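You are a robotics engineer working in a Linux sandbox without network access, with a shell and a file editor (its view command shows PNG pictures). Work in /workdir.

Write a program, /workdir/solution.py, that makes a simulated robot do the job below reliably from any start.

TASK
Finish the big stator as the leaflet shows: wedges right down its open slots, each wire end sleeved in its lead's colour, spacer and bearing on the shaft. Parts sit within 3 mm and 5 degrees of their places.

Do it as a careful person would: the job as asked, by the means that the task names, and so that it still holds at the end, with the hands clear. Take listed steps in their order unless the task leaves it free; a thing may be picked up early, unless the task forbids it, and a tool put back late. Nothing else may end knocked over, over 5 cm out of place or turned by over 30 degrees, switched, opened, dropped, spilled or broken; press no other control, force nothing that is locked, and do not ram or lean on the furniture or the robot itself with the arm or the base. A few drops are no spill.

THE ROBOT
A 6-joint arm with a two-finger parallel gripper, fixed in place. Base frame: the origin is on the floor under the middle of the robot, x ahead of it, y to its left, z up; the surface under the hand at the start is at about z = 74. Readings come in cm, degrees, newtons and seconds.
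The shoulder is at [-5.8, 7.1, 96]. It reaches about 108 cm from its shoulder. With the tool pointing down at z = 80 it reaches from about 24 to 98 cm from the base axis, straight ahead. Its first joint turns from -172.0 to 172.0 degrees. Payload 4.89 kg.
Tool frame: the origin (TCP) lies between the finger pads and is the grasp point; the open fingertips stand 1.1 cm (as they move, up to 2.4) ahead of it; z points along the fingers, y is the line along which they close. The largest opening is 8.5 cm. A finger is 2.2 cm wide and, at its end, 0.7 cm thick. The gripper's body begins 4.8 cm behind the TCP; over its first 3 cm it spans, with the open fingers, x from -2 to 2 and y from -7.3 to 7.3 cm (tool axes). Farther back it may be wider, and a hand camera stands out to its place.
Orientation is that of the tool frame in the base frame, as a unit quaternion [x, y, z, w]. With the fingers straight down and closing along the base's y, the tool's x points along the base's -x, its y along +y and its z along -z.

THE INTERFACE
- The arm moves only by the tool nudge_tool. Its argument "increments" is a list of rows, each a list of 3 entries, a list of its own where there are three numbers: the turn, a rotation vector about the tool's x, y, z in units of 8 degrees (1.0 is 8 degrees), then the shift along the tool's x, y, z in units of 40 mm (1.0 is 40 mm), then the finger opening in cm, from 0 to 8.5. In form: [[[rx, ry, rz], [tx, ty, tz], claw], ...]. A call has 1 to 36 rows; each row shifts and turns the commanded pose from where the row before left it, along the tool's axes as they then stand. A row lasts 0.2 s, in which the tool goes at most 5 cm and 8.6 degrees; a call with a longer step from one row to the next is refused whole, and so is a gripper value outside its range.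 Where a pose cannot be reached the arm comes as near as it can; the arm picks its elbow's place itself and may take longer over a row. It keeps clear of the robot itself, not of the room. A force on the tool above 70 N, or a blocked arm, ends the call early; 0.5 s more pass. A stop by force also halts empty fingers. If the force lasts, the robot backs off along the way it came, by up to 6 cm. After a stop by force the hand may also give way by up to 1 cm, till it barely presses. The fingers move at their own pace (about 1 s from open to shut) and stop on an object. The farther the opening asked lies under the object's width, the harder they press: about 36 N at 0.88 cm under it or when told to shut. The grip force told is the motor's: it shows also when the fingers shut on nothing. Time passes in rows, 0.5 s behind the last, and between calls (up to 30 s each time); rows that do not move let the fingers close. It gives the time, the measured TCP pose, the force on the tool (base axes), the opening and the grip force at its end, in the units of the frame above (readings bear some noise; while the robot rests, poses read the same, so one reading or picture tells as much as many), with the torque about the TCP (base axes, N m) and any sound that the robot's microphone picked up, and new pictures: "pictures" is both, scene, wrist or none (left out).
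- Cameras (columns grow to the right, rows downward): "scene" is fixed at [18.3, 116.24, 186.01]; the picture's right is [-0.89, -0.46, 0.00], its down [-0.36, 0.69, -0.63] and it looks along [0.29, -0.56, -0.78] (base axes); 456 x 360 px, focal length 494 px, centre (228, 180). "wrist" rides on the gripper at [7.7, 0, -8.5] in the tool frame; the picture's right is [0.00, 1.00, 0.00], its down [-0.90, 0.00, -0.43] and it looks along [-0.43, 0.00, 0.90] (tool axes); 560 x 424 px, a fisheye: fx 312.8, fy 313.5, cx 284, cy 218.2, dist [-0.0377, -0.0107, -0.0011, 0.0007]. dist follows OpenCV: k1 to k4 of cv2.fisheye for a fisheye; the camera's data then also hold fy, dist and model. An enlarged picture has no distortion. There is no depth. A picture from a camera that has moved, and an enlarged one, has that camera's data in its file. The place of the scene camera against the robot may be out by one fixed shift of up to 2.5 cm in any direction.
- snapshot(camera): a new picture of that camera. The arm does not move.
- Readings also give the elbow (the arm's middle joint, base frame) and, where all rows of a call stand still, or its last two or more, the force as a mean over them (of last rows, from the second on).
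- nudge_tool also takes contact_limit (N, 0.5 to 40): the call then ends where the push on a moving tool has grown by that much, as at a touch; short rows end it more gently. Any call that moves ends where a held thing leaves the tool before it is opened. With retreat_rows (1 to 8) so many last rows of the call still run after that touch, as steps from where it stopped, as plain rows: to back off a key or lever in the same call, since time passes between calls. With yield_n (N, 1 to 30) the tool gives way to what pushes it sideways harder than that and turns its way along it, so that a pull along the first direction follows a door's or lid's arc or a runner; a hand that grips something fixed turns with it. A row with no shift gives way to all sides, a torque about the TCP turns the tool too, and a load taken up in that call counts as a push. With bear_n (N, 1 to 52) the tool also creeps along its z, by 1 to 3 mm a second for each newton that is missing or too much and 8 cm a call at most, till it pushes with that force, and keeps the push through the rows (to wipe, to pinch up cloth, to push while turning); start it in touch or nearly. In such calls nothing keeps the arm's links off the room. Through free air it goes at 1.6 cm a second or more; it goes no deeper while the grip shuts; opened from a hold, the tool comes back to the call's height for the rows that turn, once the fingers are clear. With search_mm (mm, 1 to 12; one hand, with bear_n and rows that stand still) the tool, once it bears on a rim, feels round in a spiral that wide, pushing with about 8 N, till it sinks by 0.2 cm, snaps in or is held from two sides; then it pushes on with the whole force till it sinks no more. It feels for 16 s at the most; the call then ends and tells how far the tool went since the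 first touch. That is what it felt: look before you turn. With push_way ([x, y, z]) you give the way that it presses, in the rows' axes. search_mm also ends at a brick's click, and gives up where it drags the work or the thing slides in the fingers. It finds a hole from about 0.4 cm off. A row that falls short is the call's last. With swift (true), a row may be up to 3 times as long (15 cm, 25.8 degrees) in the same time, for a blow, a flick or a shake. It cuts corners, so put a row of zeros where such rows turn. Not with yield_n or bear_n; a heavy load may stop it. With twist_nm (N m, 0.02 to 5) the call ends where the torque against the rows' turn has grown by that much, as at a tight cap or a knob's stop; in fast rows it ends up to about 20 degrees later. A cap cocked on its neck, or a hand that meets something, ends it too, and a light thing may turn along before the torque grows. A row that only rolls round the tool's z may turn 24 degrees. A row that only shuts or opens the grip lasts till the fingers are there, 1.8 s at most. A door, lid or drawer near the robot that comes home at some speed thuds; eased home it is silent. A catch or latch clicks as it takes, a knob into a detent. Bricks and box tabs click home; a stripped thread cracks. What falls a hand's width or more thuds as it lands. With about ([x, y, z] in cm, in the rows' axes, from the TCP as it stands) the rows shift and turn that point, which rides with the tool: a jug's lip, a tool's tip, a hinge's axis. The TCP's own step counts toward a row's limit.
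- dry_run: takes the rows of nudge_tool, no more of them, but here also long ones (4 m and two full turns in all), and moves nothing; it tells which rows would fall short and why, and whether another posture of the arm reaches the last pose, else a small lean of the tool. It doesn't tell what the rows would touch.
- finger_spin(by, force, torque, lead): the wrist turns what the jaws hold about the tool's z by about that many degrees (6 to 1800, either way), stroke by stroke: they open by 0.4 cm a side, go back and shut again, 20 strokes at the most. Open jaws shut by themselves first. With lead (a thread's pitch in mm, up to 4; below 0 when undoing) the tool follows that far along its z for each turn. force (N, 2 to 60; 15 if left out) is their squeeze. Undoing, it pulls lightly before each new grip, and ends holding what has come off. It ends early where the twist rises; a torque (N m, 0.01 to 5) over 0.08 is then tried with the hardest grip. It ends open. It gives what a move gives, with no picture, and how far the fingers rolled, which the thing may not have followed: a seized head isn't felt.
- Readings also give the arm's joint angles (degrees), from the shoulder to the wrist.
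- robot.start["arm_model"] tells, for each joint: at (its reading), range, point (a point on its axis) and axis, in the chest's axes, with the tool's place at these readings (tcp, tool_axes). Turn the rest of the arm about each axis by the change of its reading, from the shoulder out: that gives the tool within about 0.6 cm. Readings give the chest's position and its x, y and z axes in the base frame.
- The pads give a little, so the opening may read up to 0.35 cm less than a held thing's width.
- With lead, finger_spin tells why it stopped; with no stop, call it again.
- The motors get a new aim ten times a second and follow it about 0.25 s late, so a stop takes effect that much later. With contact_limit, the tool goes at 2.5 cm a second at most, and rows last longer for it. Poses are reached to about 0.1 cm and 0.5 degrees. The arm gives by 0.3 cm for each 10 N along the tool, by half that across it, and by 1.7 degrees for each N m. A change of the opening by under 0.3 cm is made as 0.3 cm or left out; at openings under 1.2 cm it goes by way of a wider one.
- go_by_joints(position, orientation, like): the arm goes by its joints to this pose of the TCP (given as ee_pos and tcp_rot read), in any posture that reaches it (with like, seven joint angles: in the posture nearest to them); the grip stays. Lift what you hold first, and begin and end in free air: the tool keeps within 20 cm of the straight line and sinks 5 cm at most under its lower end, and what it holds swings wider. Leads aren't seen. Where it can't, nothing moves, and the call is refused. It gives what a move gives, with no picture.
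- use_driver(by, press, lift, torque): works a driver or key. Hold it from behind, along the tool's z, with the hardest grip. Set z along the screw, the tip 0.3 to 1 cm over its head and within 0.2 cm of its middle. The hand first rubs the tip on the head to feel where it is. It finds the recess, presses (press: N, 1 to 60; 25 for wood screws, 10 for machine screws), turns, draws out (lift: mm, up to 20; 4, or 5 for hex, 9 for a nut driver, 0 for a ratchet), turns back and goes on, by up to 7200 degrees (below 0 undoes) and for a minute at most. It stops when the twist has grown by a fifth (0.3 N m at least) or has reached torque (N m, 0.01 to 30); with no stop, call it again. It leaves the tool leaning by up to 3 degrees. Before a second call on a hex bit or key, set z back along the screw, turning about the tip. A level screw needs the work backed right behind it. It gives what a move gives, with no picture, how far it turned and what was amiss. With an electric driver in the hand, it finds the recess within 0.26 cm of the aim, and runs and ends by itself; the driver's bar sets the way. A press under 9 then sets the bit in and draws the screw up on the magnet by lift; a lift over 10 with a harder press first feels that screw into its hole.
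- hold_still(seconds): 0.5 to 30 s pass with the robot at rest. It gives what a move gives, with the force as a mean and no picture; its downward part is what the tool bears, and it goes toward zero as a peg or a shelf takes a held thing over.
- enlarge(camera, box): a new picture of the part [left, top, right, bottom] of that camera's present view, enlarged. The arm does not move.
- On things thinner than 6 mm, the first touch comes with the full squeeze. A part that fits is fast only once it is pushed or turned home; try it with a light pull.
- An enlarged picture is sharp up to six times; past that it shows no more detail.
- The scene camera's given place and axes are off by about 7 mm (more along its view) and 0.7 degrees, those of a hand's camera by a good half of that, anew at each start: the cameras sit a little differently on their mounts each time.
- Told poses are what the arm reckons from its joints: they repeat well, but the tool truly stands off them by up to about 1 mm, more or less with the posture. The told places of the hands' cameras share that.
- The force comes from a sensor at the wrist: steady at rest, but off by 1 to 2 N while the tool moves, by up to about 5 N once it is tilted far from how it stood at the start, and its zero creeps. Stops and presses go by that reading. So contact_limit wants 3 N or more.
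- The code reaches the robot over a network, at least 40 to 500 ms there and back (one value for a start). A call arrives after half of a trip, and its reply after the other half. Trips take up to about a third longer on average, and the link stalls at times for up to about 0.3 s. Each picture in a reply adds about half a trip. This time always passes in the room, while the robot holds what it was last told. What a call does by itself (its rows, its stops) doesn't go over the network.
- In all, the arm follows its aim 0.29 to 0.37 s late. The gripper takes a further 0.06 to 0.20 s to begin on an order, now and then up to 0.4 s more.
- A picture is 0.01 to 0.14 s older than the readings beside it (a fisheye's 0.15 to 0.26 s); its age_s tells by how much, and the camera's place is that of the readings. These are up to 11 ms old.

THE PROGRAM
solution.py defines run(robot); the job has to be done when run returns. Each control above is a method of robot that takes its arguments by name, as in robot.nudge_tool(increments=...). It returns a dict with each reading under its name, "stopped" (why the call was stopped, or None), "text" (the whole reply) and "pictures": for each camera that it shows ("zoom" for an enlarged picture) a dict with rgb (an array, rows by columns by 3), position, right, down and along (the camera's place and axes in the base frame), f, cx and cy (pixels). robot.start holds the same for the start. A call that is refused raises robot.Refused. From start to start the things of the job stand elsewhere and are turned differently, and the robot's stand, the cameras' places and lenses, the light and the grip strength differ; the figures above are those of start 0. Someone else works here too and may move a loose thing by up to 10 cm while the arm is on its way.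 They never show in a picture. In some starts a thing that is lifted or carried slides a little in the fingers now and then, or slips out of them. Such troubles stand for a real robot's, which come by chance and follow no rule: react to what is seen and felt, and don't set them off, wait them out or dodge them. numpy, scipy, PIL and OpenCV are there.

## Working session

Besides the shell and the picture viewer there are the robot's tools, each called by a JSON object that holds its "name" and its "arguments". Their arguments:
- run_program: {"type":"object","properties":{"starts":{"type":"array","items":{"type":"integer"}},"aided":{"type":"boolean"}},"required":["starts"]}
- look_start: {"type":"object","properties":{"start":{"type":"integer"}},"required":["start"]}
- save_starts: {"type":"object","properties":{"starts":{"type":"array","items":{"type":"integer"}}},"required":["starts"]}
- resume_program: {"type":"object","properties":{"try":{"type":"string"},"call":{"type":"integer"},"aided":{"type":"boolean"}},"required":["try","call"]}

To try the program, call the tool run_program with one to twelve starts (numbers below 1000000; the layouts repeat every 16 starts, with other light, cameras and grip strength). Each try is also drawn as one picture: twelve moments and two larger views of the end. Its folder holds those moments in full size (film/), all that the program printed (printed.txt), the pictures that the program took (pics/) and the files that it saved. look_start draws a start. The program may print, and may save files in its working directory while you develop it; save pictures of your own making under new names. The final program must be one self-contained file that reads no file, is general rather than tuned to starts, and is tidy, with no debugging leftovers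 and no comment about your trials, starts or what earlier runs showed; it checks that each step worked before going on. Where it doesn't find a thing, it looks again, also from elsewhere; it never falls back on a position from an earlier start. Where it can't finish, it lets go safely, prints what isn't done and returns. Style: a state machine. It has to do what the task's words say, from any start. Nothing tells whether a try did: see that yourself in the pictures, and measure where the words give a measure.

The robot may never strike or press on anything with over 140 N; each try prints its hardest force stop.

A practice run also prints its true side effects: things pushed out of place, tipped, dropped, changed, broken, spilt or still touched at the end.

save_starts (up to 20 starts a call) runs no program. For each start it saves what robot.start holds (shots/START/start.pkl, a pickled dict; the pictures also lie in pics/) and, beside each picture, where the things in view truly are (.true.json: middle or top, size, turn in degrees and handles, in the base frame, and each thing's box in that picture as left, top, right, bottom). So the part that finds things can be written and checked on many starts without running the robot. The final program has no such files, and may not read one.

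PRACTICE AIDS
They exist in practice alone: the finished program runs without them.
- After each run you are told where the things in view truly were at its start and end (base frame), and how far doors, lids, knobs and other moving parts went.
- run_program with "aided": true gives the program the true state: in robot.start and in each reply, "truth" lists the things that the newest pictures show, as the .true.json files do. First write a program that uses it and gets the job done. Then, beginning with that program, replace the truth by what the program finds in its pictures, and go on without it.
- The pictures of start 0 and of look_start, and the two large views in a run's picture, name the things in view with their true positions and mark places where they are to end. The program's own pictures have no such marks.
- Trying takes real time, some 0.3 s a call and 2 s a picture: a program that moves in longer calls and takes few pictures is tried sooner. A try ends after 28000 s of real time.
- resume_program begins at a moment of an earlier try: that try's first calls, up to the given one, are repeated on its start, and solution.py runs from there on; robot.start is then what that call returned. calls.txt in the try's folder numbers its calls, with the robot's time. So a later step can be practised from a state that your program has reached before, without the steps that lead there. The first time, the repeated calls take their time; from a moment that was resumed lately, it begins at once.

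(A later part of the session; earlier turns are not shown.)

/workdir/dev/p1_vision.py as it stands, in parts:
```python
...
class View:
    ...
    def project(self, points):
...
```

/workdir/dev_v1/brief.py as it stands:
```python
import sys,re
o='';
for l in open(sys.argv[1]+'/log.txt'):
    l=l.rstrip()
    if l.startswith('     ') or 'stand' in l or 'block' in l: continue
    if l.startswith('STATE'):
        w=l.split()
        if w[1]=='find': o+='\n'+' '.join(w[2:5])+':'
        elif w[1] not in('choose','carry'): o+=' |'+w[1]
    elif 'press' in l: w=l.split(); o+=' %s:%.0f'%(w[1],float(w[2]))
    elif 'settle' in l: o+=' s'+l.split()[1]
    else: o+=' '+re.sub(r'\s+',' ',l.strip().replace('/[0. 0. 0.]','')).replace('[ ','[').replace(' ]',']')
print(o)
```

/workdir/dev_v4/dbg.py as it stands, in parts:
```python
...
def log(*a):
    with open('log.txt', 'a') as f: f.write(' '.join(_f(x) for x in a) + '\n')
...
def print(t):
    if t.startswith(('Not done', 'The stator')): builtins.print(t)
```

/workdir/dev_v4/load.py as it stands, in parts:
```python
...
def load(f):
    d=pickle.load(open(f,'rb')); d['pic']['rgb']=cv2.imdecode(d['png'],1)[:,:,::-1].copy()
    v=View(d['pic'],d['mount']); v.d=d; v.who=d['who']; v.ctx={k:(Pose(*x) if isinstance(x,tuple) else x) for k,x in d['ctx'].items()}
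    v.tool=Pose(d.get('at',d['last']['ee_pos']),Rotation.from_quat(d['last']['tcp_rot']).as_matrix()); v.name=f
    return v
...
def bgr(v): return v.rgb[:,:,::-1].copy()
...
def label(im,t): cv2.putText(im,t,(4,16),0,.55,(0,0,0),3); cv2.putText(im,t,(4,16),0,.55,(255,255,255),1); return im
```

{"name": "run_program", "arguments": {"starts": [18,51,52,53,54,56,57,60,62,63], "aided": true}}

```text
start 18: the program ran to its end; ended at 1149 s after 601 calls; force stops 0; side effects: none; picture: runs/031_start18/film.png
truly, at the start (base frame, cm): slot wedge middle [76.3, 52.7, 76.2], turned -70.0 degrees; slot wedge middle [67.8, 61.1, 76.2], turned -70.0 degrees; slot wedge middle [69.1, 57.7, 76.2], turned -70.0 degrees; slot wedge middle [70.3, 54.4, 76.2], turned -70.0 degrees; slot wedge middle [71.6, 51.0, 76.2], turned -70.0 degrees; slot wedge middle [72.5, 62.8, 76.2], turned -70.0 degrees; slot wedge middle [73.8, 59.5, 76.2], turned -70.0 degrees; slot wedge middle [75.0, 56.1, 76.2], turned -70.0 degrees; brass spacer middle [78.3, 11.3, 74.5], turned 62.0 degrees; sealed bearing middle [67.8, 2.0, 74.6], turned 14.0 degrees; sleeve peg block middle [54.2, 12.1, 75.5], turned -125.0 degrees; big unfinished stator middle [69.5, 31.5, 82.1], turned -90.0 degrees
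truly, at the end (base frame, cm): slot wedge middle [63.8, 28.2, 79.9], turned -150.0 degrees; slot wedge middle [69.5, 38.2, 79.9], turned -90.0 degrees; slot wedge middle [63.8, 34.8, 79.9], turned -30.0 degrees; slot wedge middle [66.2, 25.8, 79.9], turned -120.0 degrees; slot wedge middle [72.8, 37.3, 79.9], turned -120.0 degrees; slot wedge middle [62.9, 31.5, 79.9], turned 0.0 degrees; red sleeve middle [68.4, 35.7, 82.9], turned -165.0 degrees; blue sleeve middle [65.6, 33.4, 82.9], turned -115.0 degrees; yellow sleeve middle [65.6, 29.8, 82.9], turned -64.0 degrees; black sleeve middle [68.4, 27.4, 82.9], turned -15.0 degrees; sealed bearing middle [69.5, 31.5, 83.4], turned 15.0 degrees; big unfinished stator middle [69.5, 31.5, 82.1], turned -90.0 degrees; sleeve peg block middle [54.2, 12.1, 75.5], turned -125.0 degrees; slotted wedge block middle [72.0, 56.9, 74.8], turned -70.0 degrees; stator leaflet middle [95.6, 24.8, 87.3], turned -91.0 degrees
The stator is finished.

start 51: the program ran to its end; ended at 1131 s after 565 calls; force stops 0; side effects: none; picture: runs/031_start51/film.png
truly, at the start (base frame, cm): slot wedge middle [58.6, 51.2, 76.2], turned -107.0 degrees; slot wedge middle [57.0, 63.0, 76.2], turned -107.0 degrees; slot wedge middle [56.0, 59.6, 76.2], turned -107.0 degrees; slot wedge middle [54.9, 56.1, 76.2], turned -107.0 degrees; slot wedge middle [53.8, 52.7, 76.2], turned -107.0 degrees; slot wedge middle [61.8, 61.5, 76.2], turned -107.0 degrees; slot wedge middle [60.7, 58.1, 76.2], turned -107.0 degrees; slot wedge middle [59.7, 54.6, 76.2], turned -107.0 degrees; yellow sleeve middle [51.4, 17.3, 77.3], turned -114.0 degrees; brass spacer middle [72.8, 4.8, 74.5], turned -86.0 degrees; sealed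 bearing middle [68.4, 14.8, 74.6], turned -49.0 degrees; sleeve peg block middle [49.1, 12.0, 75.5], turned -114.0 degrees; big unfinished stator middle [64.5, 31.5, 82.1], turned -90.0 degrees
truly, at the end (base frame, cm): slot wedge middle [58.8, 28.2, 79.9], turned -150.0 degrees; slot wedge middle [64.5, 38.1, 79.9], turned -90.0 degrees; slot wedge middle [57.9, 31.6, 79.9], turned 0.0 degrees; slot wedge middle [61.2, 25.8, 79.9], turned -120.0 degrees; slot wedge middle [67.8, 37.3, 79.9], turned -120.0 degrees; slot wedge middle [58.8, 34.8, 79.9], turned -30.0 degrees; red sleeve middle [63.5, 35.7, 82.9], turned -164.0 degrees; blue sleeve middle [60.6, 33.3, 82.9], turned -115.0 degrees; yellow sleeve middle [60.6, 29.7, 82.9], turned -65.0 degrees; black sleeve middle [63.3, 27.5, 82.9], turned -15.0 degrees; sealed bearing middle [64.5, 31.5, 83.4], turned -46.0 degrees; big unfinished stator middle [64.5, 31.5, 82.1], turned -90.0 degrees; sleeve peg block middle [49.1, 12.0, 75.5], turned -114.0 degrees; slotted wedge block middle [57.8, 57.1, 74.8], turned -107.0 degrees; stator leaflet middle [88.8, 41.2, 87.3], turned -94.0 degrees
The stator is finished.

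start 52: the program ran to its end; ended at 1376 s after 739 calls; force stops 0; side effects: none; picture: runs/031_start52/film.png
truly, at the start (base frame, cm): slot wedge middle [67.6, 48.3, 76.2], turned -68.0 degrees; slot wedge middle [58.9, 56.5, 76.2], turned -68.0 degrees; slot wedge middle [60.3, 53.1, 76.2], turned -68.0 degrees; slot wedge middle [61.6, 49.8, 76.2], turned -68.0 degrees; slot wedge middle [63.0, 46.5, 76.2], turned -68.0 degrees; slot wedge middle [63.6, 58.3, 76.2], turned -68.0 degrees; slot wedge middle [64.9, 55.0, 76.2], turned -68.0 degrees; slot wedge middle [66.3, 51.7, 76.2], turned -68.0 degrees; red sleeve middle [52.5, 11.4, 77.3], turned -53.0 degrees; blue sleeve middle [57.1, 5.3, 77.3], turned -53.0 degrees; yellow sleeve middle [50.3, 14.4, 77.3], turned -53.0 degrees; black sleeve middle [54.8, 8.3, 77.3], turned -53.0 degrees; brass spacer middle [76.1, 5.5, 74.5], turned -130.0 degrees; sealed bearing middle [70.9, -2.8, 74.6], turned 136.0 degrees; sleeve peg block middle [53.7, 9.9, 75.5], turned -53.0 degrees; big unfinished stator middle [64.5, 31.5, 82.1], turned -90.0 degrees
truly, at the end (base frame, cm): slot wedge middle [58.8, 34.8, 79.9], turned -30.0 degrees; slot wedge middle [58.8, 28.2, 79.9], turned -150.0 degrees; slot wedge middle [61.2, 25.8, 79.9], turned -120.0 degrees; slot wedge middle [67.8, 37.2, 79.9], turned -120.0 degrees; slot wedge middle [57.9, 31.5, 79.9], turned 0.0 degrees; red sleeve middle [63.4, 35.7, 82.9], turned -165.0 degrees; blue sleeve middle [60.6, 33.2, 82.9], turned -152.0 degrees; yellow sleeve middle [60.7, 29.7, 82.9], turned -65.0 degrees; black sleeve middle [63.4, 27.4, 82.9], turned -16.0 degrees; sealed bearing middle [64.5, 31.5, 83.4], turned 146.0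 degrees; big unfinished stator middle [64.5, 31.5, 82.1], turned -90.0 degrees; sleeve peg block middle [53.7, 9.9, 75.5], turned -53.0 degrees; slotted wedge block middle [63.3, 52.4, 74.8], turned -68.0 degrees; stator leaflet middle [84.8, 35.2, 87.3], turned -92.0 degrees
The stator is finished.

start 53: the program ran to its end; ended at 989 s after 544 calls; force stops 0; side effects: none; picture: runs/031_start53/film.png
truly, at the start (base frame, cm): red sleeve middle [62.8, 6.2, 77.3], turned -69.0 degrees; yellow sleeve middle [61.4, 9.8, 77.3], turned -69.0 degrees; brass spacer middle [74.6, 20.7, 74.5], turned -13.0 degrees; sealed bearing middle [74.1, -1.3, 74.6], turned 70.0 degrees
truly, at the end (base frame, cm): slot wedge middle [62.9, 31.5, 79.9], turned 0.0 degrees; slot wedge middle [72.8, 37.2, 79.9], turned -120.0 degrees; slot wedge middle [63.8, 34.8, 79.9], turned -30.0 degrees; slot wedge middle [63.8, 28.2, 79.9], turned -150.0 degrees; slot wedge middle [66.2, 25.8, 79.9], turned -120.0 degrees; slot wedge middle [69.5, 38.1, 79.9], turned -90.0 degrees; red sleeve middle [68.5, 35.6, 82.9], turned -165.0 degrees; blue sleeve middle [65.7, 33.3, 82.9], turned -115.0 degrees; yellow sleeve middle [65.6, 29.7, 82.9], turned -65.0 degrees; black sleeve middle [68.4, 27.4, 82.9], turned -15.0 degrees; sealed bearing middle [69.5, 31.5, 83.4], turned 74.0 degrees; big unfinished stator middle [69.5, 31.5, 82.1], turned -90.0 degrees; sleeve peg block middle [63.5, 4.4, 75.5], turned -69.0 degrees; slotted wedge block middle [56.0, 56.9, 74.8], turned -96.0 degrees; stator leaflet middle [94.7, 19.1, 87.3], turned -82.0 degrees
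The stator is finished.

start 54: the program ran to its end; ended at 1935 s after 1031 calls; force stops 0; side effects: none; picture: runs/031_start54/film.png
truly, at the start (base frame, cm): slot wedge middle [62.2, 61.5, 76.2], turned -82.0 degrees; slot wedge middle [55.7, 71.5, 76.2], turned -82.0 degrees; slot wedge middle [56.2, 67.9, 76.2], turned -82.0 degrees; slot wedge middle [56.7, 64.4, 76.2], turned -82.0 degrees; slot wedge middle [57.2, 60.8, 76.2], turned -82.0 degrees; slot wedge middle [60.6, 72.2, 76.2], turned -82.0 degrees; slot wedge middle [61.1, 68.6, 76.2], turned -82.0 degrees; slot wedge middle [61.6, 65.1, 76.2], turned -82.0 degrees; red sleeve middle [66.1, 26.3, 77.3], turned -100.0 degrees; blue sleeve middle [64.8, 18.8, 77.3], turned -100.0 degrees; yellow sleeve middle [66.8, 30.0, 77.3], turned -100.0 degrees; black sleeve middle [65.5, 22.5, 77.3], turned -100.0 degrees; brass spacer middle [79.8, 34.9, 74.5], turned -22.0 degrees; sealed bearing middle [77.4, 16.2, 74.6], turned -85.0 degrees
truly, at the end (base frame, cm): slot wedge middle [63.7, 43.2, 79.9], turned -150.0 degrees; slot wedge middle [72.8, 52.2, 79.9], turned 60.0 degrees; slot wedge middle [62.8, 46.5, 79.9], turned 0.0 degrees; slot wedge middle [63.7, 49.8, 79.9], turned -30.0 degrees; slot wedge middle [66.2, 40.8, 79.9], turned -120.0 degrees; slot wedge middle [69.4, 53.1, 79.9], turned -90.0 degrees; red sleeve middle [68.4, 50.7, 82.9], turned -79.0 degrees; blue sleeve middle [65.6, 48.3, 82.9], turned -116.0 degrees; yellow sleeve middle [65.5, 44.8, 82.9], turned -65.0 degrees; black sleeve middle [68.3, 42.4, 82.9], turned -15.0 degrees; sealed bearing middle [69.5, 46.5, 83.4], turned -84.0 degrees; big unfinished stator middle [69.4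, 46.5, 82.1], turned -90.0 degrees; sleeve peg block middle [65.8, 24.4, 75.5], turned -100.0 degrees; slotted wedge block middle [58.9, 66.5, 74.8], turned -82.0 degrees; stator leaflet middle [96.2, 40.0, 87.3], turned -90.0 degrees
The stator is finished.

start 56: the program ran to its end; ended at 1151 s after 562 calls; force stops 0; side effects: none; picture: runs/031_start56/film.png
truly, at the start (base frame, cm): slot wedge middle [68.5, 41.0, 76.2], turned -79.0 degrees; slot wedge middle [61.5, 50.6, 76.2], turned -79.0 degrees; slot wedge middle [62.2, 47.1, 76.2], turned -79.0 degrees; slot wedge middle [62.9, 43.5, 76.2], turned -79.0 degrees; slot wedge middle [63.6, 40.0, 76.2], turned -79.0 degrees; slot wedge middle [66.4, 51.6, 76.2], turned -79.0 degrees; slot wedge middle [67.1, 48.0, 76.2], turned -79.0 degrees; slot wedge middle [67.8, 44.5, 76.2], turned -79.0 degrees; red sleeve middle [58.1, 7.4, 77.3], turned -105.0 degrees; blue sleeve middle [56.2, 0.1, 77.3], turned -105.0 degrees; yellow sleeve middle [59.1, 11.1, 77.3], turned -105.0 degrees; black sleeve middle [57.1, 3.8, 77.3], turned -105.0 degrees; brass spacer middle [65.7, 14.5, 74.5], turned 178.0 degrees; sealed bearing middle [87.9, -7.6, 74.6], turned 89.0 degrees; sleeve peg block middle [57.6, 5.6, 75.5], turned -105.0 degrees
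truly, at the end (base frame, cm): slot wedge middle [66.2, 20.8, 79.9], turned -120.0 degrees; slot wedge middle [62.9, 26.6, 79.9], turned 0.0 degrees; slot wedge middle [63.8, 23.2, 79.9], turned -150.0 degrees; slot wedge middle [72.8, 32.3, 79.9], turned -120.0 degrees; slot wedge middle [69.5, 33.1, 79.9], turned -90.0 degrees; red sleeve middle [68.4, 30.7, 82.9], turned -165.0 degrees; blue sleeve middle [65.6, 28.3, 82.9], turned -115.0 degrees; yellow sleeve middle [65.6, 24.8, 82.9], turned -64.0 degrees; black sleeve middle [68.3, 22.4, 82.9], turned -15.0 degrees; sealed bearing middle [69.5, 26.5, 83.4], turned 104.0 degrees; big unfinished stator middle [69.5, 26.5, 82.1], turned -90.0 degrees; sleeve peg block middle [57.6, 5.6, 75.5], turned -105.0 degrees; slotted wedge block middle [65.0, 45.8, 74.8], turned -79.0 degrees; stator leaflet middle [95.4, 35.5, 87.3], turned -97.0 degrees
The stator is finished.

start 57: the program ran to its end; ended at 1501 s after 777 calls; force stops 0; side effects: none; picture: runs/031_start57/film.png
truly, at the start (base frame, cm): red sleeve middle [64.9, 12.3, 77.3], turned -77.0 degrees; blue sleeve middle [66.7, 4.9, 77.3], turned -77.0 degrees; yellow sleeve middle [64.1, 16.0, 77.3], turned -77.0 degrees; black sleeve middle [65.8, 8.6, 77.3], turned -77.0 degrees; brass spacer middle [71.6, 23.6, 74.5], turned -176.0 degrees; sealed bearing middle [75.3, 4.8, 74.6], turned -97.0 degrees
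truly, at the end (base frame, cm): slot wedge middle [58.8, 33.2, 79.9], turned -150.0 degrees; slot wedge middle [64.5, 43.1, 79.9], turned -90.0 degrees; slot wedge middle [61.2, 30.8, 79.9], turned 60.0 degrees; slot wedge middle [67.8, 42.2, 79.9], turned -120.0 degrees; slot wedge middle [57.9, 36.5, 79.9], turned 0.0 degrees; slot wedge middle [58.8, 39.8, 79.9], turned -30.0 degrees; red sleeve middle [63.4, 40.6, 82.9], turned -166.0 degrees; blue sleeve middle [60.6, 38.3, 82.9], turned -75.0 degrees; yellow sleeve middle [60.7, 34.8, 82.9], turned -64.0 degrees; black sleeve middle [63.4, 32.5, 82.9], turned -15.0 degrees; sealed bearing middle [64.5, 36.5, 83.4], turned -77.0 degrees; big unfinished stator middle [64.5, 36.5, 82.1], turned -90.0 degrees; sleeve peg block middle [65.4, 10.5, 75.5], turned -77.0 degrees; stator leaflet middle [85.3, 42.2, 87.3], turned -89.0 degrees; slotted wedge block middle [54.6, 63.7, 74.8], turned -70.0 degrees
The stator is finished.

start 60: the program ran to its end; ended at 1094 s after 619 calls; force stops 0; side effects: none; picture: runs/031_start60/film.png
truly, at the start (base frame, cm): slot wedge middle [60.4, 56.5, 76.2], turned -107.0 degrees; slot wedge middle [58.9, 68.3, 76.2], turned -107.0 degrees; slot wedge middle [57.8, 64.9, 76.2], turned -107.0 degrees; slot wedge middle [56.7, 61.5, 76.2], turned -107.0 degrees; slot wedge middle [55.6, 58.0, 76.2], turned -107.0 degrees; slot wedge middle [63.6, 66.8, 76.2], turned -107.0 degrees; slot wedge middle [62.6, 63.4, 76.2], turned -107.0 degrees; slot wedge middle [61.5, 60.0, 76.2], turned -107.0 degrees; red sleeve middle [68.1, 20.5, 77.3], turned -84.0 degrees; blue sleeve middle [68.9, 12.9, 77.3], turned -84.0 degrees; yellow sleeve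 middle [67.7, 24.2, 77.3], turned -84.0 degrees; black sleeve middle [68.5, 16.7, 77.3], turned -84.0 degrees; brass spacer middle [80.6, 30.1, 74.5], turned 166.0 degrees; sealed bearing middle [79.4, 19.4, 74.6], turned 41.0 degrees; sleeve peg block middle [68.3, 18.6, 75.5], turned -84.0 degrees; big unfinished stator middle [69.5, 36.5, 82.1], turned -90.0 degrees
truly, at the end (base frame, cm): slot wedge middle [63.8, 33.2, 79.9], turned -150.0 degrees; slot wedge middle [63.8, 39.8, 79.9], turned -30.0 degrees; slot wedge middle [62.9, 36.5, 79.9], turned 0.0 degrees; slot wedge middle [66.2, 30.8, 79.9], turned -120.0 degrees; slot wedge middle [69.5, 43.1, 79.9], turned -90.0 degrees; slot wedge middle [72.8, 42.2, 79.9], turned -120.0 degrees; red sleeve middle [68.3, 40.6, 82.9], turned -165.0 degrees; blue sleeve middle [65.6, 38.3, 82.9], turned -115.0 degrees; yellow sleeve middle [65.6, 34.7, 82.9], turned -65.0 degrees; black sleeve middle [68.4, 32.4, 82.9], turned -16.0 degrees; sealed bearing middle [69.5, 36.5, 83.4], turned 44.0 degrees; big unfinished stator middle [69.5, 36.5, 82.1], turned -90.0 degrees; sleeve peg block middle [68.3, 18.6, 75.5], turned -84.0 degrees; slotted wedge block middle [59.6, 62.5, 74.8], turned -107.0 degrees; stator leaflet middle [96.8, 30.7, 87.3], turned -94.0 degrees
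The stator is finished.

start 62: the program ran to its end; ended at 1216 s after 593 calls; force stops 0; side effects: none; picture: runs/031_start62/film.png
truly, at the start (base frame, cm): slot wedge middle [58.9, 56.8, 76.2], turned -122.0 degrees; slot wedge middle [60.4, 68.6, 76.2], turned -122.0 degrees; slot wedge middle [58.5, 65.5, 76.2], turned -122.0 degrees; slot wedge middle [56.6, 62.5, 76.2], turned -122.0 degrees; slot wedge middle [54.7, 59.4, 76.2], turned -122.0 degrees; slot wedge middle [64.7, 66.0, 76.2], turned -122.0 degrees; slot wedge middle [62.8, 62.9, 76.2], turned -122.0 degrees; slot wedge middle [60.9, 59.8, 76.2], turned -122.0 degrees; red sleeve middle [56.6, 19.6, 77.3], turned -59.0 degrees; blue sleeve middle [60.5, 13.1, 77.3], turned -59.0 degrees; yellow sleeve middle [54.7, 22.9, 77.3], turned -59.0 degrees; black sleeve middle [58.5, 16.3, 77.3], turned -59.0 degrees; brass spacer middle [72.0, 25.4, 74.5], turned -25.0 degrees; sealed bearing middle [73.8, 12.0, 74.6], turned 102.0 degrees; sleeve peg block middle [57.6, 18.0, 75.5], turned -59.0 degrees; big unfinished stator middle [64.5, 36.5, 82.1], turned -90.0 degrees
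truly, at the end (base frame, cm): slot wedge middle [58.8, 33.2, 79.9], turned -150.0 degrees; slot wedge middle [61.2, 30.8, 79.9], turned -120.0 degrees; slot wedge middle [57.9, 36.5, 79.9], turned 0.0 degrees; slot wedge middle [67.8, 42.2, 79.9], turned -120.0 degrees; red sleeve middle [63.5, 40.6, 82.9], turned 150.0 degrees; blue sleeve middle [60.7, 38.3, 82.9], turned -115.0 degrees; yellow sleeve middle [60.7, 34.7, 82.9], turned -65.0 degrees; black sleeve middle [63.4, 32.4, 82.9], turned -15.0 degrees; sealed bearing middle [64.5, 36.5, 83.4], turned 104.0 degrees; big unfinished stator middle [64.5, 36.5, 82.1], turned -90.0 degrees; sleeve peg block middle [57.6, 17.9, 75.5], turned -59.0 degrees; slotted wedge block middle [59.7, 62.7, 74.8], turned -122.0 degrees; stator leaflet middle [90.3, 41.3, 87.3], turned -92.0 degrees
The stator is finished.

start 63: the program ran to its end; ended at 1215 s after 601 calls; force stops 0; side effects: none; picture: runs/031_start63/film.png
truly, at the start (base frame, cm): slot wedge middle [62.3, 58.4, 76.2], turned -66.0 degrees; slot wedge middle [53.3, 66.2, 76.2], turned -66.0 degrees; slot wedge middle [54.8, 62.9, 76.2], turned -66.0 degrees; slot wedge middle [56.2, 59.6, 76.2], turned -66.0 degrees; slot wedge middle [57.7, 56.4, 76.2], turned -66.0 degrees; slot wedge middle [57.9, 68.3, 76.2], turned -66.0 degrees; slot wedge middle [59.3, 65.0, 76.2], turned -66.0 degrees; slot wedge middle [60.8, 61.7, 76.2], turned -66.0 degrees; red sleeve middle [47.9, 27.1, 77.3], turned -93.0 degrees; blue sleeve middle [47.5, 19.5, 77.3], turned -93.0 degrees; yellow sleeve middle [48.1, 30.9, 77.3], turned -93.0 degrees; black sleeve middle [47.7, 23.3, 77.3], turned -93.0 degrees; brass spacer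 middle [57.2, 23.2, 74.5], turned 120.0 degrees; sealed bearing middle [80.5, 18.0, 74.6], turned -155.0 degrees
truly, at the end (base frame, cm): slot wedge middle [61.2, 35.8, 79.9], turned -120.0 degrees; slot wedge middle [64.5, 48.1, 79.9], turned -90.0 degrees; slot wedge middle [67.8, 47.2, 79.9], turned -120.0 degrees; slot wedge middle [58.8, 44.8, 79.9], turned -30.0 degrees; slot wedge middle [57.9, 41.5, 79.9], turned 0.0 degrees; slot wedge middle [58.8, 38.2, 79.9], turned -150.0 degrees; red sleeve middle [63.4, 45.7, 82.9], turned -165.0 degrees; blue sleeve middle [60.6, 43.4, 82.9], turned -115.0 degrees; yellow sleeve middle [60.6, 39.7, 82.9], turned -64.0 degrees; black sleeve middle [63.3, 37.4, 82.9], turned -15.0 degrees; sealed bearing middle [64.5, 41.5, 83.4], turned 145.0 degrees; big unfinished stator middle [64.5, 41.5, 82.1], turned -90.0 degrees; sleeve peg block middle [47.8, 25.2, 75.5], turned -93.0 degrees; slotted wedge block middle [57.8, 62.3, 74.8], turned -66.0 degrees; stator leaflet middle [88.1, 47.0, 87.3], turned -102.0 degrees
The stator is finished.
```

```bash
cd /workdir; for s in 18 51 52 53 54 56 57 60 62 63; do echo "== $s: $(grep -h RETRY runs/031_start$s/log.txt | sort | uniq -c | sed 's/RETRY//; s/  */ /g' | tr '\n' ';') missed $(grep -c missed runs/031_start$s/log.txt) slid $(grep -c SLID runs/031_start$s/log.txt) drag $(grep -c dragged runs/031_start$s/log.txt)"; done; cat > dev/margins.py <<'EOF'
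import sys,re,glob,numpy as np
np.set_printoptions(precision=2,suppress=True,linewidth=200)
D={}
for f in sum([glob.glob(a+'/log.txt') for a in sys.argv[1:]],[]):
    task=''; peak=0
    for l in open(f):
        w=l.split()
        if l.startswith('STATE'): st=w[1]; task='wedge' if 'wedge' in l else 'sleeve' if 'sleeve' in l else w[2]; peak=0
        elif w[0]=='press': peak=max(peak,float(w[2]))
        elif w[0]=='seated': D.setdefault(task+' proud',[]).append(float(w[1])); D.setdefault(task+' push',[]).append(float(w[2])); D.setdefault(task+' peak',[]).append(peak)
        elif w[0] in('part','held','check'): D.setdefault(task+' '+w[0]+(' '+st if w[0]=='held' else ''),[]).append(float(re.findall(r'\] (\d\.\d\d)',l)[-1]))
        elif w[0]=='inserted': D.setdefault(task+' left',[]).append(float(w[1]))
        elif w[0]=='leads': D.setdefault('leads',[]).append(min(map(float,re.findall(r'\d\.\d*',l.split(']')[0]))))
        elif w[0]=='stands':
            for x in re.findall(r'\d\.\d*',l): D.setdefault('stand '+('full' if float(x)>.47 else 'empty'),[]).append(float(x))
        elif w[0]=='calibrated': D.setdefault('cal med',[]).append(max(map(float,re.findall(r'\d\.\d*',l.split('[')[3].split(']')[0])))); D.setdefault('cal sway',[]).append(float(w[-1]))
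for k in sorted(D): print('%-22s %4d'%(k,len(D[k])),np.percentile(D[k],[0,2,50,98,100]))
EOF
python3 dev/margins.py 'runs/030_*' 'runs/031_*'
```

```text
== 18:  3 it isn't where it was; 1 it slipped out; missed 0 slid 0 drag 0
== 51:  missed 0 slid 0 drag 0
== 52:  2 it slipped out; missed 4 slid 1 drag 0
== 53:  missed 0 slid 0 drag 0
== 54:  1 can't find it, or can't get at it; 1 it isn't in its place; 3 it slipped out; missed 1 slid 0 drag 1
== 56:  1 it isn't where it was; missed 0 slid 0 drag 0
== 57:  1 it sits badly in the fingers; 2 it slipped out; 1 the arm was stopped on its way; missed 0 slid 0 drag 0
== 60:  1 it slipped out; missed 2 slid 0 drag 0
== 62:  missed 4 slid 0 drag 0
== 63:  3 it isn't where it was; missed 0 slid 0 drag 0
bearing held pick        20 [0.09 0.33 0.82 0.86 0.86]
bearing left             17 [-0.15 -0.11  0.12  0.27  0.27]
bearing part             20 [0.79 0.79 0.84 0.88 0.88]
bearing peak             17 [13.5  13.53 23.8  28.84 28.9 ]
bearing proud            17 [-0.05 -0.05 -0.02  0.02  0.02]
bearing push             17 [18.2  18.23 29.4  34.27 34.3 ]
cal med                  36 [0.12 0.12 0.19 0.27 0.27]
cal sway                 36 [0.02 0.02 0.05 0.07 0.08]
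leads                    18 [0.12 0.12 0.13 0.16 0.17]
sleeve check             68 [0.02 0.03 0.09 0.17 0.22]
sleeve held pick         68 [0.45 0.48 0.65 0.73 0.74]
sleeve left              68 [0.03 0.04 0.09 0.13 0.13]
sleeve part              69 [0.57 0.58 0.8  0.87 0.87]
spacer check             17 [0.03 0.03 0.08 0.17 0.18]
spacer held pick         19 [0.33 0.36 0.48 0.63 0.64]
spacer left              17 [0.03 0.03 0.07 0.1  0.1 ]
spacer part              31 [0.02 0.03 0.7  0.78 0.8 ]
stand empty             857 [0.05 0.08 0.15 0.39 0.43]
stand full             1071 [0.57 0.62 0.76 0.95 0.96]
wedge held gather         6 [0.61 0.61 0.71 0.81 0.81]
wedge held pick         144 [0.35 0.36 0.54 0.73 0.77]
wedge left              144 [-0.07 -0.07  0.    0.07  0.24]
wedge part              152 [0.38 0.55 0.77 0.85 0.87]
wedge peak              144 [ 0.    4.13 12.45 36.01 44.  ]
wedge proud             144 [-0.31 -0.11 -0.07 -0.03 -0.03]
wedge push              144 [ 0.1   7.03 16.5  25.66 33.8 ]
```

View /workdir/runs/031_start54/film.png

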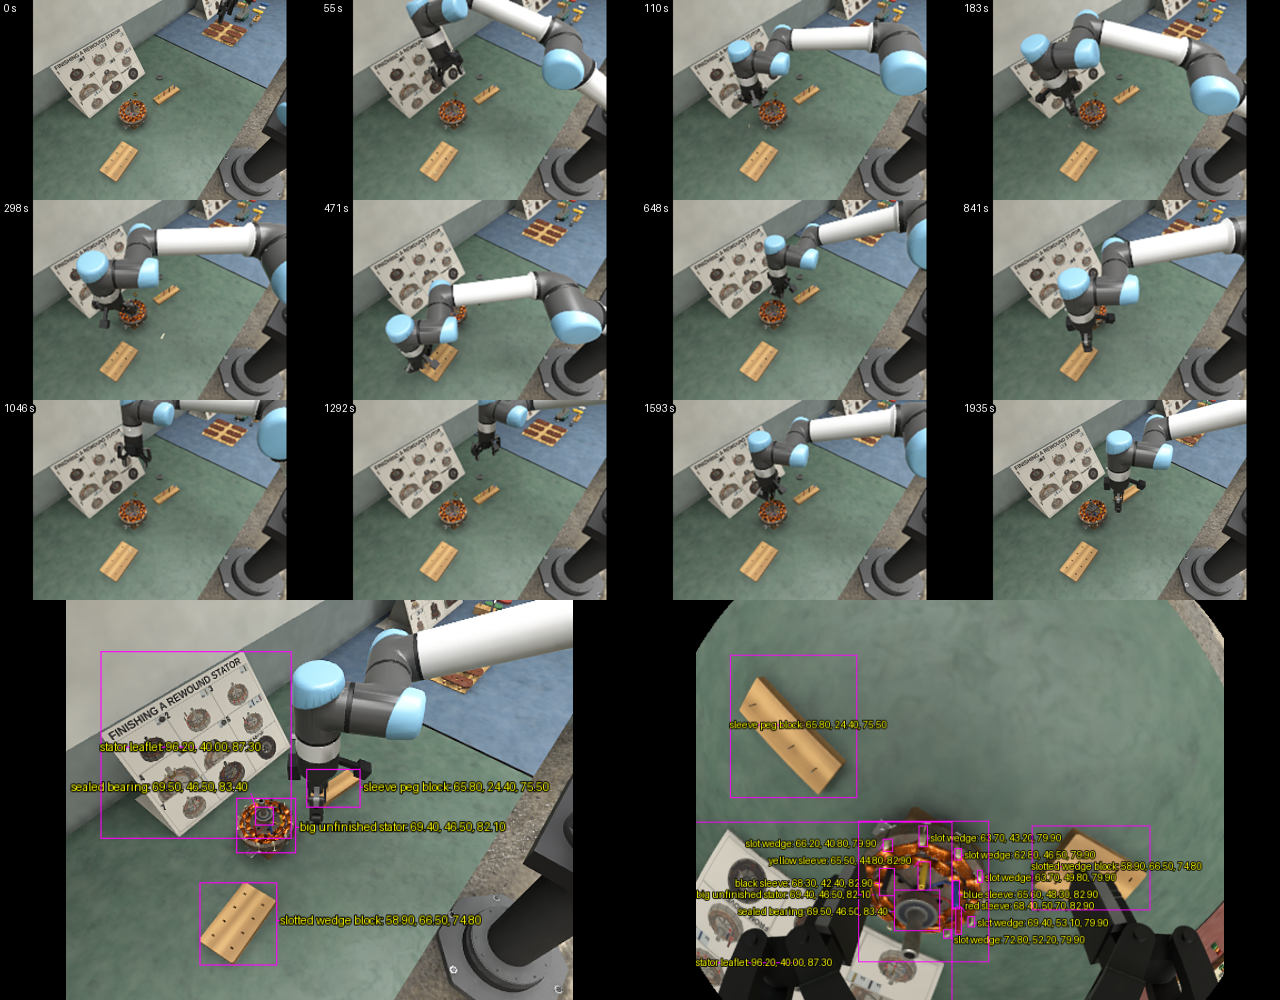

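```bash
cd /workdir && for s in 18 52 54 57 62 63; do echo "== $s"; python3 dev/brief.py runs/031_start$s | sed -e 's/STRAY \[[^]]*\] tilt 0 [^]]*\]//g' -e 's/stray \([0-9.]*\)[^g]*grasp/s\1 grasp/g' -e 's/grasp \[[^]]*\]/g/g' -e 's/views [0-9]* polar//g' -e 's/  */ /g' | cut -c1-300; done | head -60; grep -hE "  find spacer|  part |^STATE (find|pick) spacer" runs/031_start63/log.txt | tail -24 | head -14 | sed 's/  */ /g'
```

```text
== 18
spacer:
 |pick g 0 0 3.60 merit 1.50 p 0.17 RETRY it isn't where it was
 |pick g 330 0 3.60 merit 1.45 p 0.21 RETRY it isn't where it was
 |pick g 30 0 3.60 merit 1.45 p 0.73 h 0.44 RETRY it slipped out
 |pick g 0 0 3.60 merit 1.50 p 0.03 RETRY it isn't where it was
 |pick g 0 0 3.60 merit 1.50 p 0.75 h 0.40 |insert inserted 0.07 |check c 0.12
== 52
wedge at 120:
 |pick g 0 0 1.60 merit 1.37 p 0.71 RETRY it slipped out
 |search |pick g 0 0 1.60 merit 1.37 p 0.65 h 0.38 |insert SLID 0.12 0.47 [0.02 -0.03 -0.2] missed (0, 0) missed (0, 1) missed (0, -1) missed (1, 0) inserted -0.05 |seat seated -0.08 13.00
wedge at 150:
 |pick g 0 0 1.60 merit 1.37 p 0.66 RETRY it slipped out
 |search |pick g 0 0 1.60 merit 1.37 p 0.65 h 0.40 |insert inserted 0.02 |seat seated -0.10 25.60
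== 54
wedge at 60:
 |pick g 0 0 1.60 merit 1.32 p 0.79 h 0.56 RETRY it slipped out
 |search STRAY [75.4 57.8 75.6] tilt 1 yaw -117.00 [12.8 62.17] s3.81 g 300 0 1.68 merit 1.40 |gather touched -0.76 0.20 |lay_down
 |search STRAY [51.9 45.1 74.1] tilt 90 yaw 103.00 [17.58 184.48] s6.92 g 180 60.00 1.80 merit 1.36 |gather lies [0.04 -0.09 0.] 0.45 0.83 touched 0.06 0.60 h 0.70 |insert missed (0, 0) inserted 0.24 |seat seated -0.09 33.80
wedge at 240:
 |pick g 0 0 1.60 merit 1.45 p 0.76 RETRY it slipped out
 |search STRAY [57.7 60.9 76.6] tilt 26 yaw -82.00 [18.59 129.1] RETRY can't find it, or can't get at it
 |search STRAY [57.7 60.9 76.6] tilt 26 yaw -82.00 [18.59 129.1] |pick g 0 0 1.60 merit 1.45 p 0.77 h 0.35 |insert inserted 0.18 |seat seated -0.31 0.50 RETRY it isn't in its place
 |search STRAY [69.8 34.1 74.1] tilt 90 yaw 40.00 [12.38 271.72] s4.86 g 120 15 0 merit 1.21 |gather lies [-0.02 -0.04 0.] -0.73 0.44 touched 0.33 -0.10 |drag dragged [0.94 0.34 0.] 5.50
 |search STRAY [74.3 35.8 74.1] tilt 90 yaw -37.00 [11.74 294.53] s4.32 g 180 15 1.68 merit 1.42 |gather lies [0.01 -0.03 0.] -1.11 0.84 touched 0.19 0.50 |lay_down
 |search STRAY [53.1 33.6 74.1] tilt 90 yaw -151.00 [20.79 218.25] s6.73 g 180 60.00 1.80 merit 1.39 |gather lies [-0.02 -0.02 0.] 0.84 0.82 touched 0.01 0.40 h 0.81 |insert inserted -0.04 |seat seated -0.08 19.40
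blue sleeve:
 |pick g 180 0 1.80 merit 1.37 p 0.80 RETRY it slipped out
 |pick g 180 0 1.80 merit 1.37 p 0.82 h 0.71 |insert inserted 0.09 |check c 0.17
== 57
wedge at 120:
 |pick g 0 0 1.60 merit 1.35 p 0.81 RETRY it slipped out
 |search |pick g 0 0 1.60 merit 1.35 p 0.51 h 0.66 |insert inserted 0.02 |seat seated -0.09 18.40
wedge at 240:
 |pick g 0 0 1.60 merit 1.46 p 0.55 h 0.63 RETRY it slipped out
 |search STRAY [49.1 30.7 74.1] tilt 90 yaw -138.00 [16.45 200.84] s6.73 g 180 0 1.68 merit 1.47 |gather lies [0.05 0.09 0.] -0.45 0.62 touched 0.04 0.10 |lay_down
 |search STRAY [47.7 30.3 74.1] tilt 90 yaw 32.00 [17.9 200.44] s6.73 g 0 60.00 1.80 merit 1.44 |gather lies [0.08 -0.05 0.] -0.12 0.70 touched -0.04 0.60 h 0.78 |insert inserted -0.02 |seat seated -0.07 10.00
bearing:
 |pick g 350 0 5.50 merit 1.50 p 0.82 h 0.82 RETRY the arm was stopped on its way
 |pick g 350 0 5.50 merit 1.50 p 0.83 h 0.09 RETRY it sits badly in the fingers
 |pick g 350 0 5.50 merit 1.50 p 0.82 h 0.82 |insert inserted 0.13 |seat seated -0.04 34.20
== 62
bearing:
 |pick g 0 0 5.50 merit 1.50 p 0.87 h 0.84 |insert missed (0, 0) missed (0, 1) missed (0, -1) missed (1, 0) inserted 0.27 |seat seated 0.02 30.80
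== 63
spacer:
 |pick g 10 0 3.60 merit 1.50 p 0.17 RETRY it isn't where it was
 |pick g 40 0 3.60 merit 1.45 p 0.24 RETRY it isn't where it was
 |pick g 340 0 3.60 merit 1.45 p 0.16 RETRY it isn't where it was
 |search |pick g 70 0 3.60 merit 1.40 p 0.75 h 0.54 |insert inserted 0.07 |check c 0.07
 part [59.35 64.94 74.66] [0.04 0.07 0. ] 0.78 24.17 0
 part [60.84 61.65 74.66] [0.06 0.05 0. ] 0.77 24.17 0
 part [62.28 58.38 74.66] [0.04 0.07 0. ] 0.78 24.20 0
STATE find spacer
 find spacer 1.00 [56.81 22.95 75.06]
STATE pick spacer
 part [56.98 23.15 74.06] [0.17 0.2 0. ] 0.17 10.00 0
STATE find spacer
 find spacer 1.00 [57.03 22.75 75.06]
STATE pick spacer
 part [57.17 23.12 74.06] [0.14 0.38 0. ] 0.24 40.00 0
STATE find spacer
 find spacer 1.00 [56.8 23.19 75.06]
STATE pick spacer
```

```bash
cd /workdir && n=$(grep -n "STATE pick wedge at 240" runs/031_start54/log.txt | head -1 | cut -d: -f1); tail -n +$n runs/031_start54/log.txt | grep -E "stands|  fit [0-9]|  part|  held|truth|see_stands|see_part|STATE (search|pick)" | head -24 | sed 's/  */ /g' | cut -c1-110; ls runs/031_start54/s*.pkl; grep -A12 "STATE carry bearing" runs/031_start57/log.txt | head -8 | sed 's/  */ /g' | cut -c1-220; cat dev/t24.py | head -30
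```

```text
STATE pick wedge at 240 degrees
 # v098 see_part
 part [57.15 60.69 74.58] [ 0.02 -0.01 0. ] 0.76 8.26 0
 # v100 see_stands
 stands [0.13 0.18 0.14 0.14 0.18 0.12 0.13 0.17]
STATE search wedge at 240 degrees
 # v102 see_stands
 stands [0.85 0.9 0.94 0.92]
 fit 2.41 [57.94 61.15 76.68] [ 0.18 -0.22 0.96]
 fit 1.62 [22.51 54.26 80.84] [-1. 0.01 -0.01]
 fit 1.62 [22.81 54.26 80.84] [-1. 0.01 -0.01]
 # v117 see_stands
 stands [0.76 0.11 0.12 0.14 0.27 0.19 0.1 0.13]
STATE search wedge at 240 degrees
 # v119 see_stands
 stands [0.84 0.91 0.95 0.93]
 fit 1.91 [58.02 60.8 76.66] [0.11 0.13 0.99]
 fit 1.77 [114.97 30.74 86.14] [ 1. 0. -0.01]
 fit 1.77 [111.07 30.74 86.14] [ 1. 0. -0.01]
STATE pick wedge at 240 degrees
 # v133 see_part
 part [57.08 60.67 74.58] [-0.07 -0.04 0. ] 0.77 8.25 0
 # v134 see_part
 held [ 0.03 -0.11 0. ] 0.35 0.26
runs/031_start54/s038.pkl
runs/031_start54/s055.pkl
runs/031_start54/s115.pkl
runs/031_start54/s132.pkl
runs/031_start54/s153.pkl
runs/031_start54/s171.pkl
runs/031_start54/s189.pkl
STATE carry bearing
 . 1132 [74.47 7.15 85.06] y-9.6 l0.2 F [-1.1 -0.9 -0.4] w 1.44 stopped in row 4: the held thing left the tool; the commanded pose is now the measured one
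RETRY the arm was stopped on its way
STATE recover bearing
 . 1134 [74.48 7.18 88.04] y-9.6 l0.1 F [-1. 0.3 -0.5] w 0.00 
STATE choose bearing
STATE find bearing
 . 1138 [69.49 2.94 95.54] y40.5 l0.1 F [-0.7 0. -0.5] w 8.53 
__name__='x'
exec(open('/workdir/dev/sv.py').read())
K=dict(wedge=WEDGE,sleeve=SLEEVE,spacer=SPACER,bearing=BEARING)
def known(S):
    k=[(a,K[n].height,K[n].radius) for n,a in S['parts']]
    b=Pose(*S['blocks']['peg block']); return k+[(b(s),PEG_HEIGHT,.1) for s in PEG_BLOCK.stands]
def holds(S,c): return any(np.linalg.norm(a+UP*K[n].height/2-c)<.6 for n,a in S['parts'])
if sys.argv[0].endswith('t24.py'):
  for run in sorted(glob.glob('/workdir/runs/025_start*')):
    for f in [sorted(glob.glob(run+'/s[0-9]*.pkl'))[int(i)] for i in sys.argv[1].split(',')]:
      S,V,B,st,kind=search_case(run,f); top=st.at[2]-CORE_HEIGHT
      for kind in [K[n] for n in sys.argv[2].split(',')]:
        names=('wedge','sleeve') if kind.block else (kind.name,)
        A=[t for t in S['truth'] if not holds(S,np.array(t['centre']))]
        T=[t for t in A if any(n in t['name'] for n in names)]
        kn=known(S)+[(np.array(t['centre'])-UP*t['size'][2]/2,t['size'][2],t['size'][0]/2) for t in A if t not in T]
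        t0=time.time(); C=Changes(V,B,np.r_[st.at[:2],top],kind.width if not kind.block else .6,kn).strays(kind); print(f[-16:],kind.name,'%.1fs'%(time.time()-t0))
        seen=set(); false=[]
        for i,(v,m,a) in enumerate(C):
            d=[np.linalg.norm(m-t['centre']) for t in T]+[9]; j=int(np.argmin(d))
            if d[j]>1.2: false.append('%.1f %s'%(v,m.round(1))); continue
            if j in seen: continue
            seen.add(j); t=T[j]; print('  %.1f'%v,t['name'][:13].ljust(13),t['centre'],'tilt',t['tilt'],'err',m-t['centre'],'tilt %.0f'%np.degrees(np.arccos(abs(a[2]))))
        for j,t in enumerate(T):
            if j not in seen: print('  MISS',t['name'],t['centre'],t['tilt'],t['n'])
        print('  false',*false[:4])
```

```bash
cd /workdir && cat > dev/t37.py <<'EOF'
exec(open('/workdir/dev/load.py').read())
ims=[]
for n in (100,117,133,134):
    v=load('runs/031_start54/v%03d.pkl'%n); im=bgr(v)
    if n<120:
        c=v.project([57.6,60.9,76]).astype(int); x,y=np.clip(c-90,0,560-180); im=im[y:y+180,x:x+180]
    ims.append(label(cv2.resize(im,(380,380),interpolation=cv2.INTER_CUBIC),str(n)))
cv2.imwrite('m.png',np.hstack(ims))
EOF
python3 dev/t37.py
```

```text
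(no output)
```

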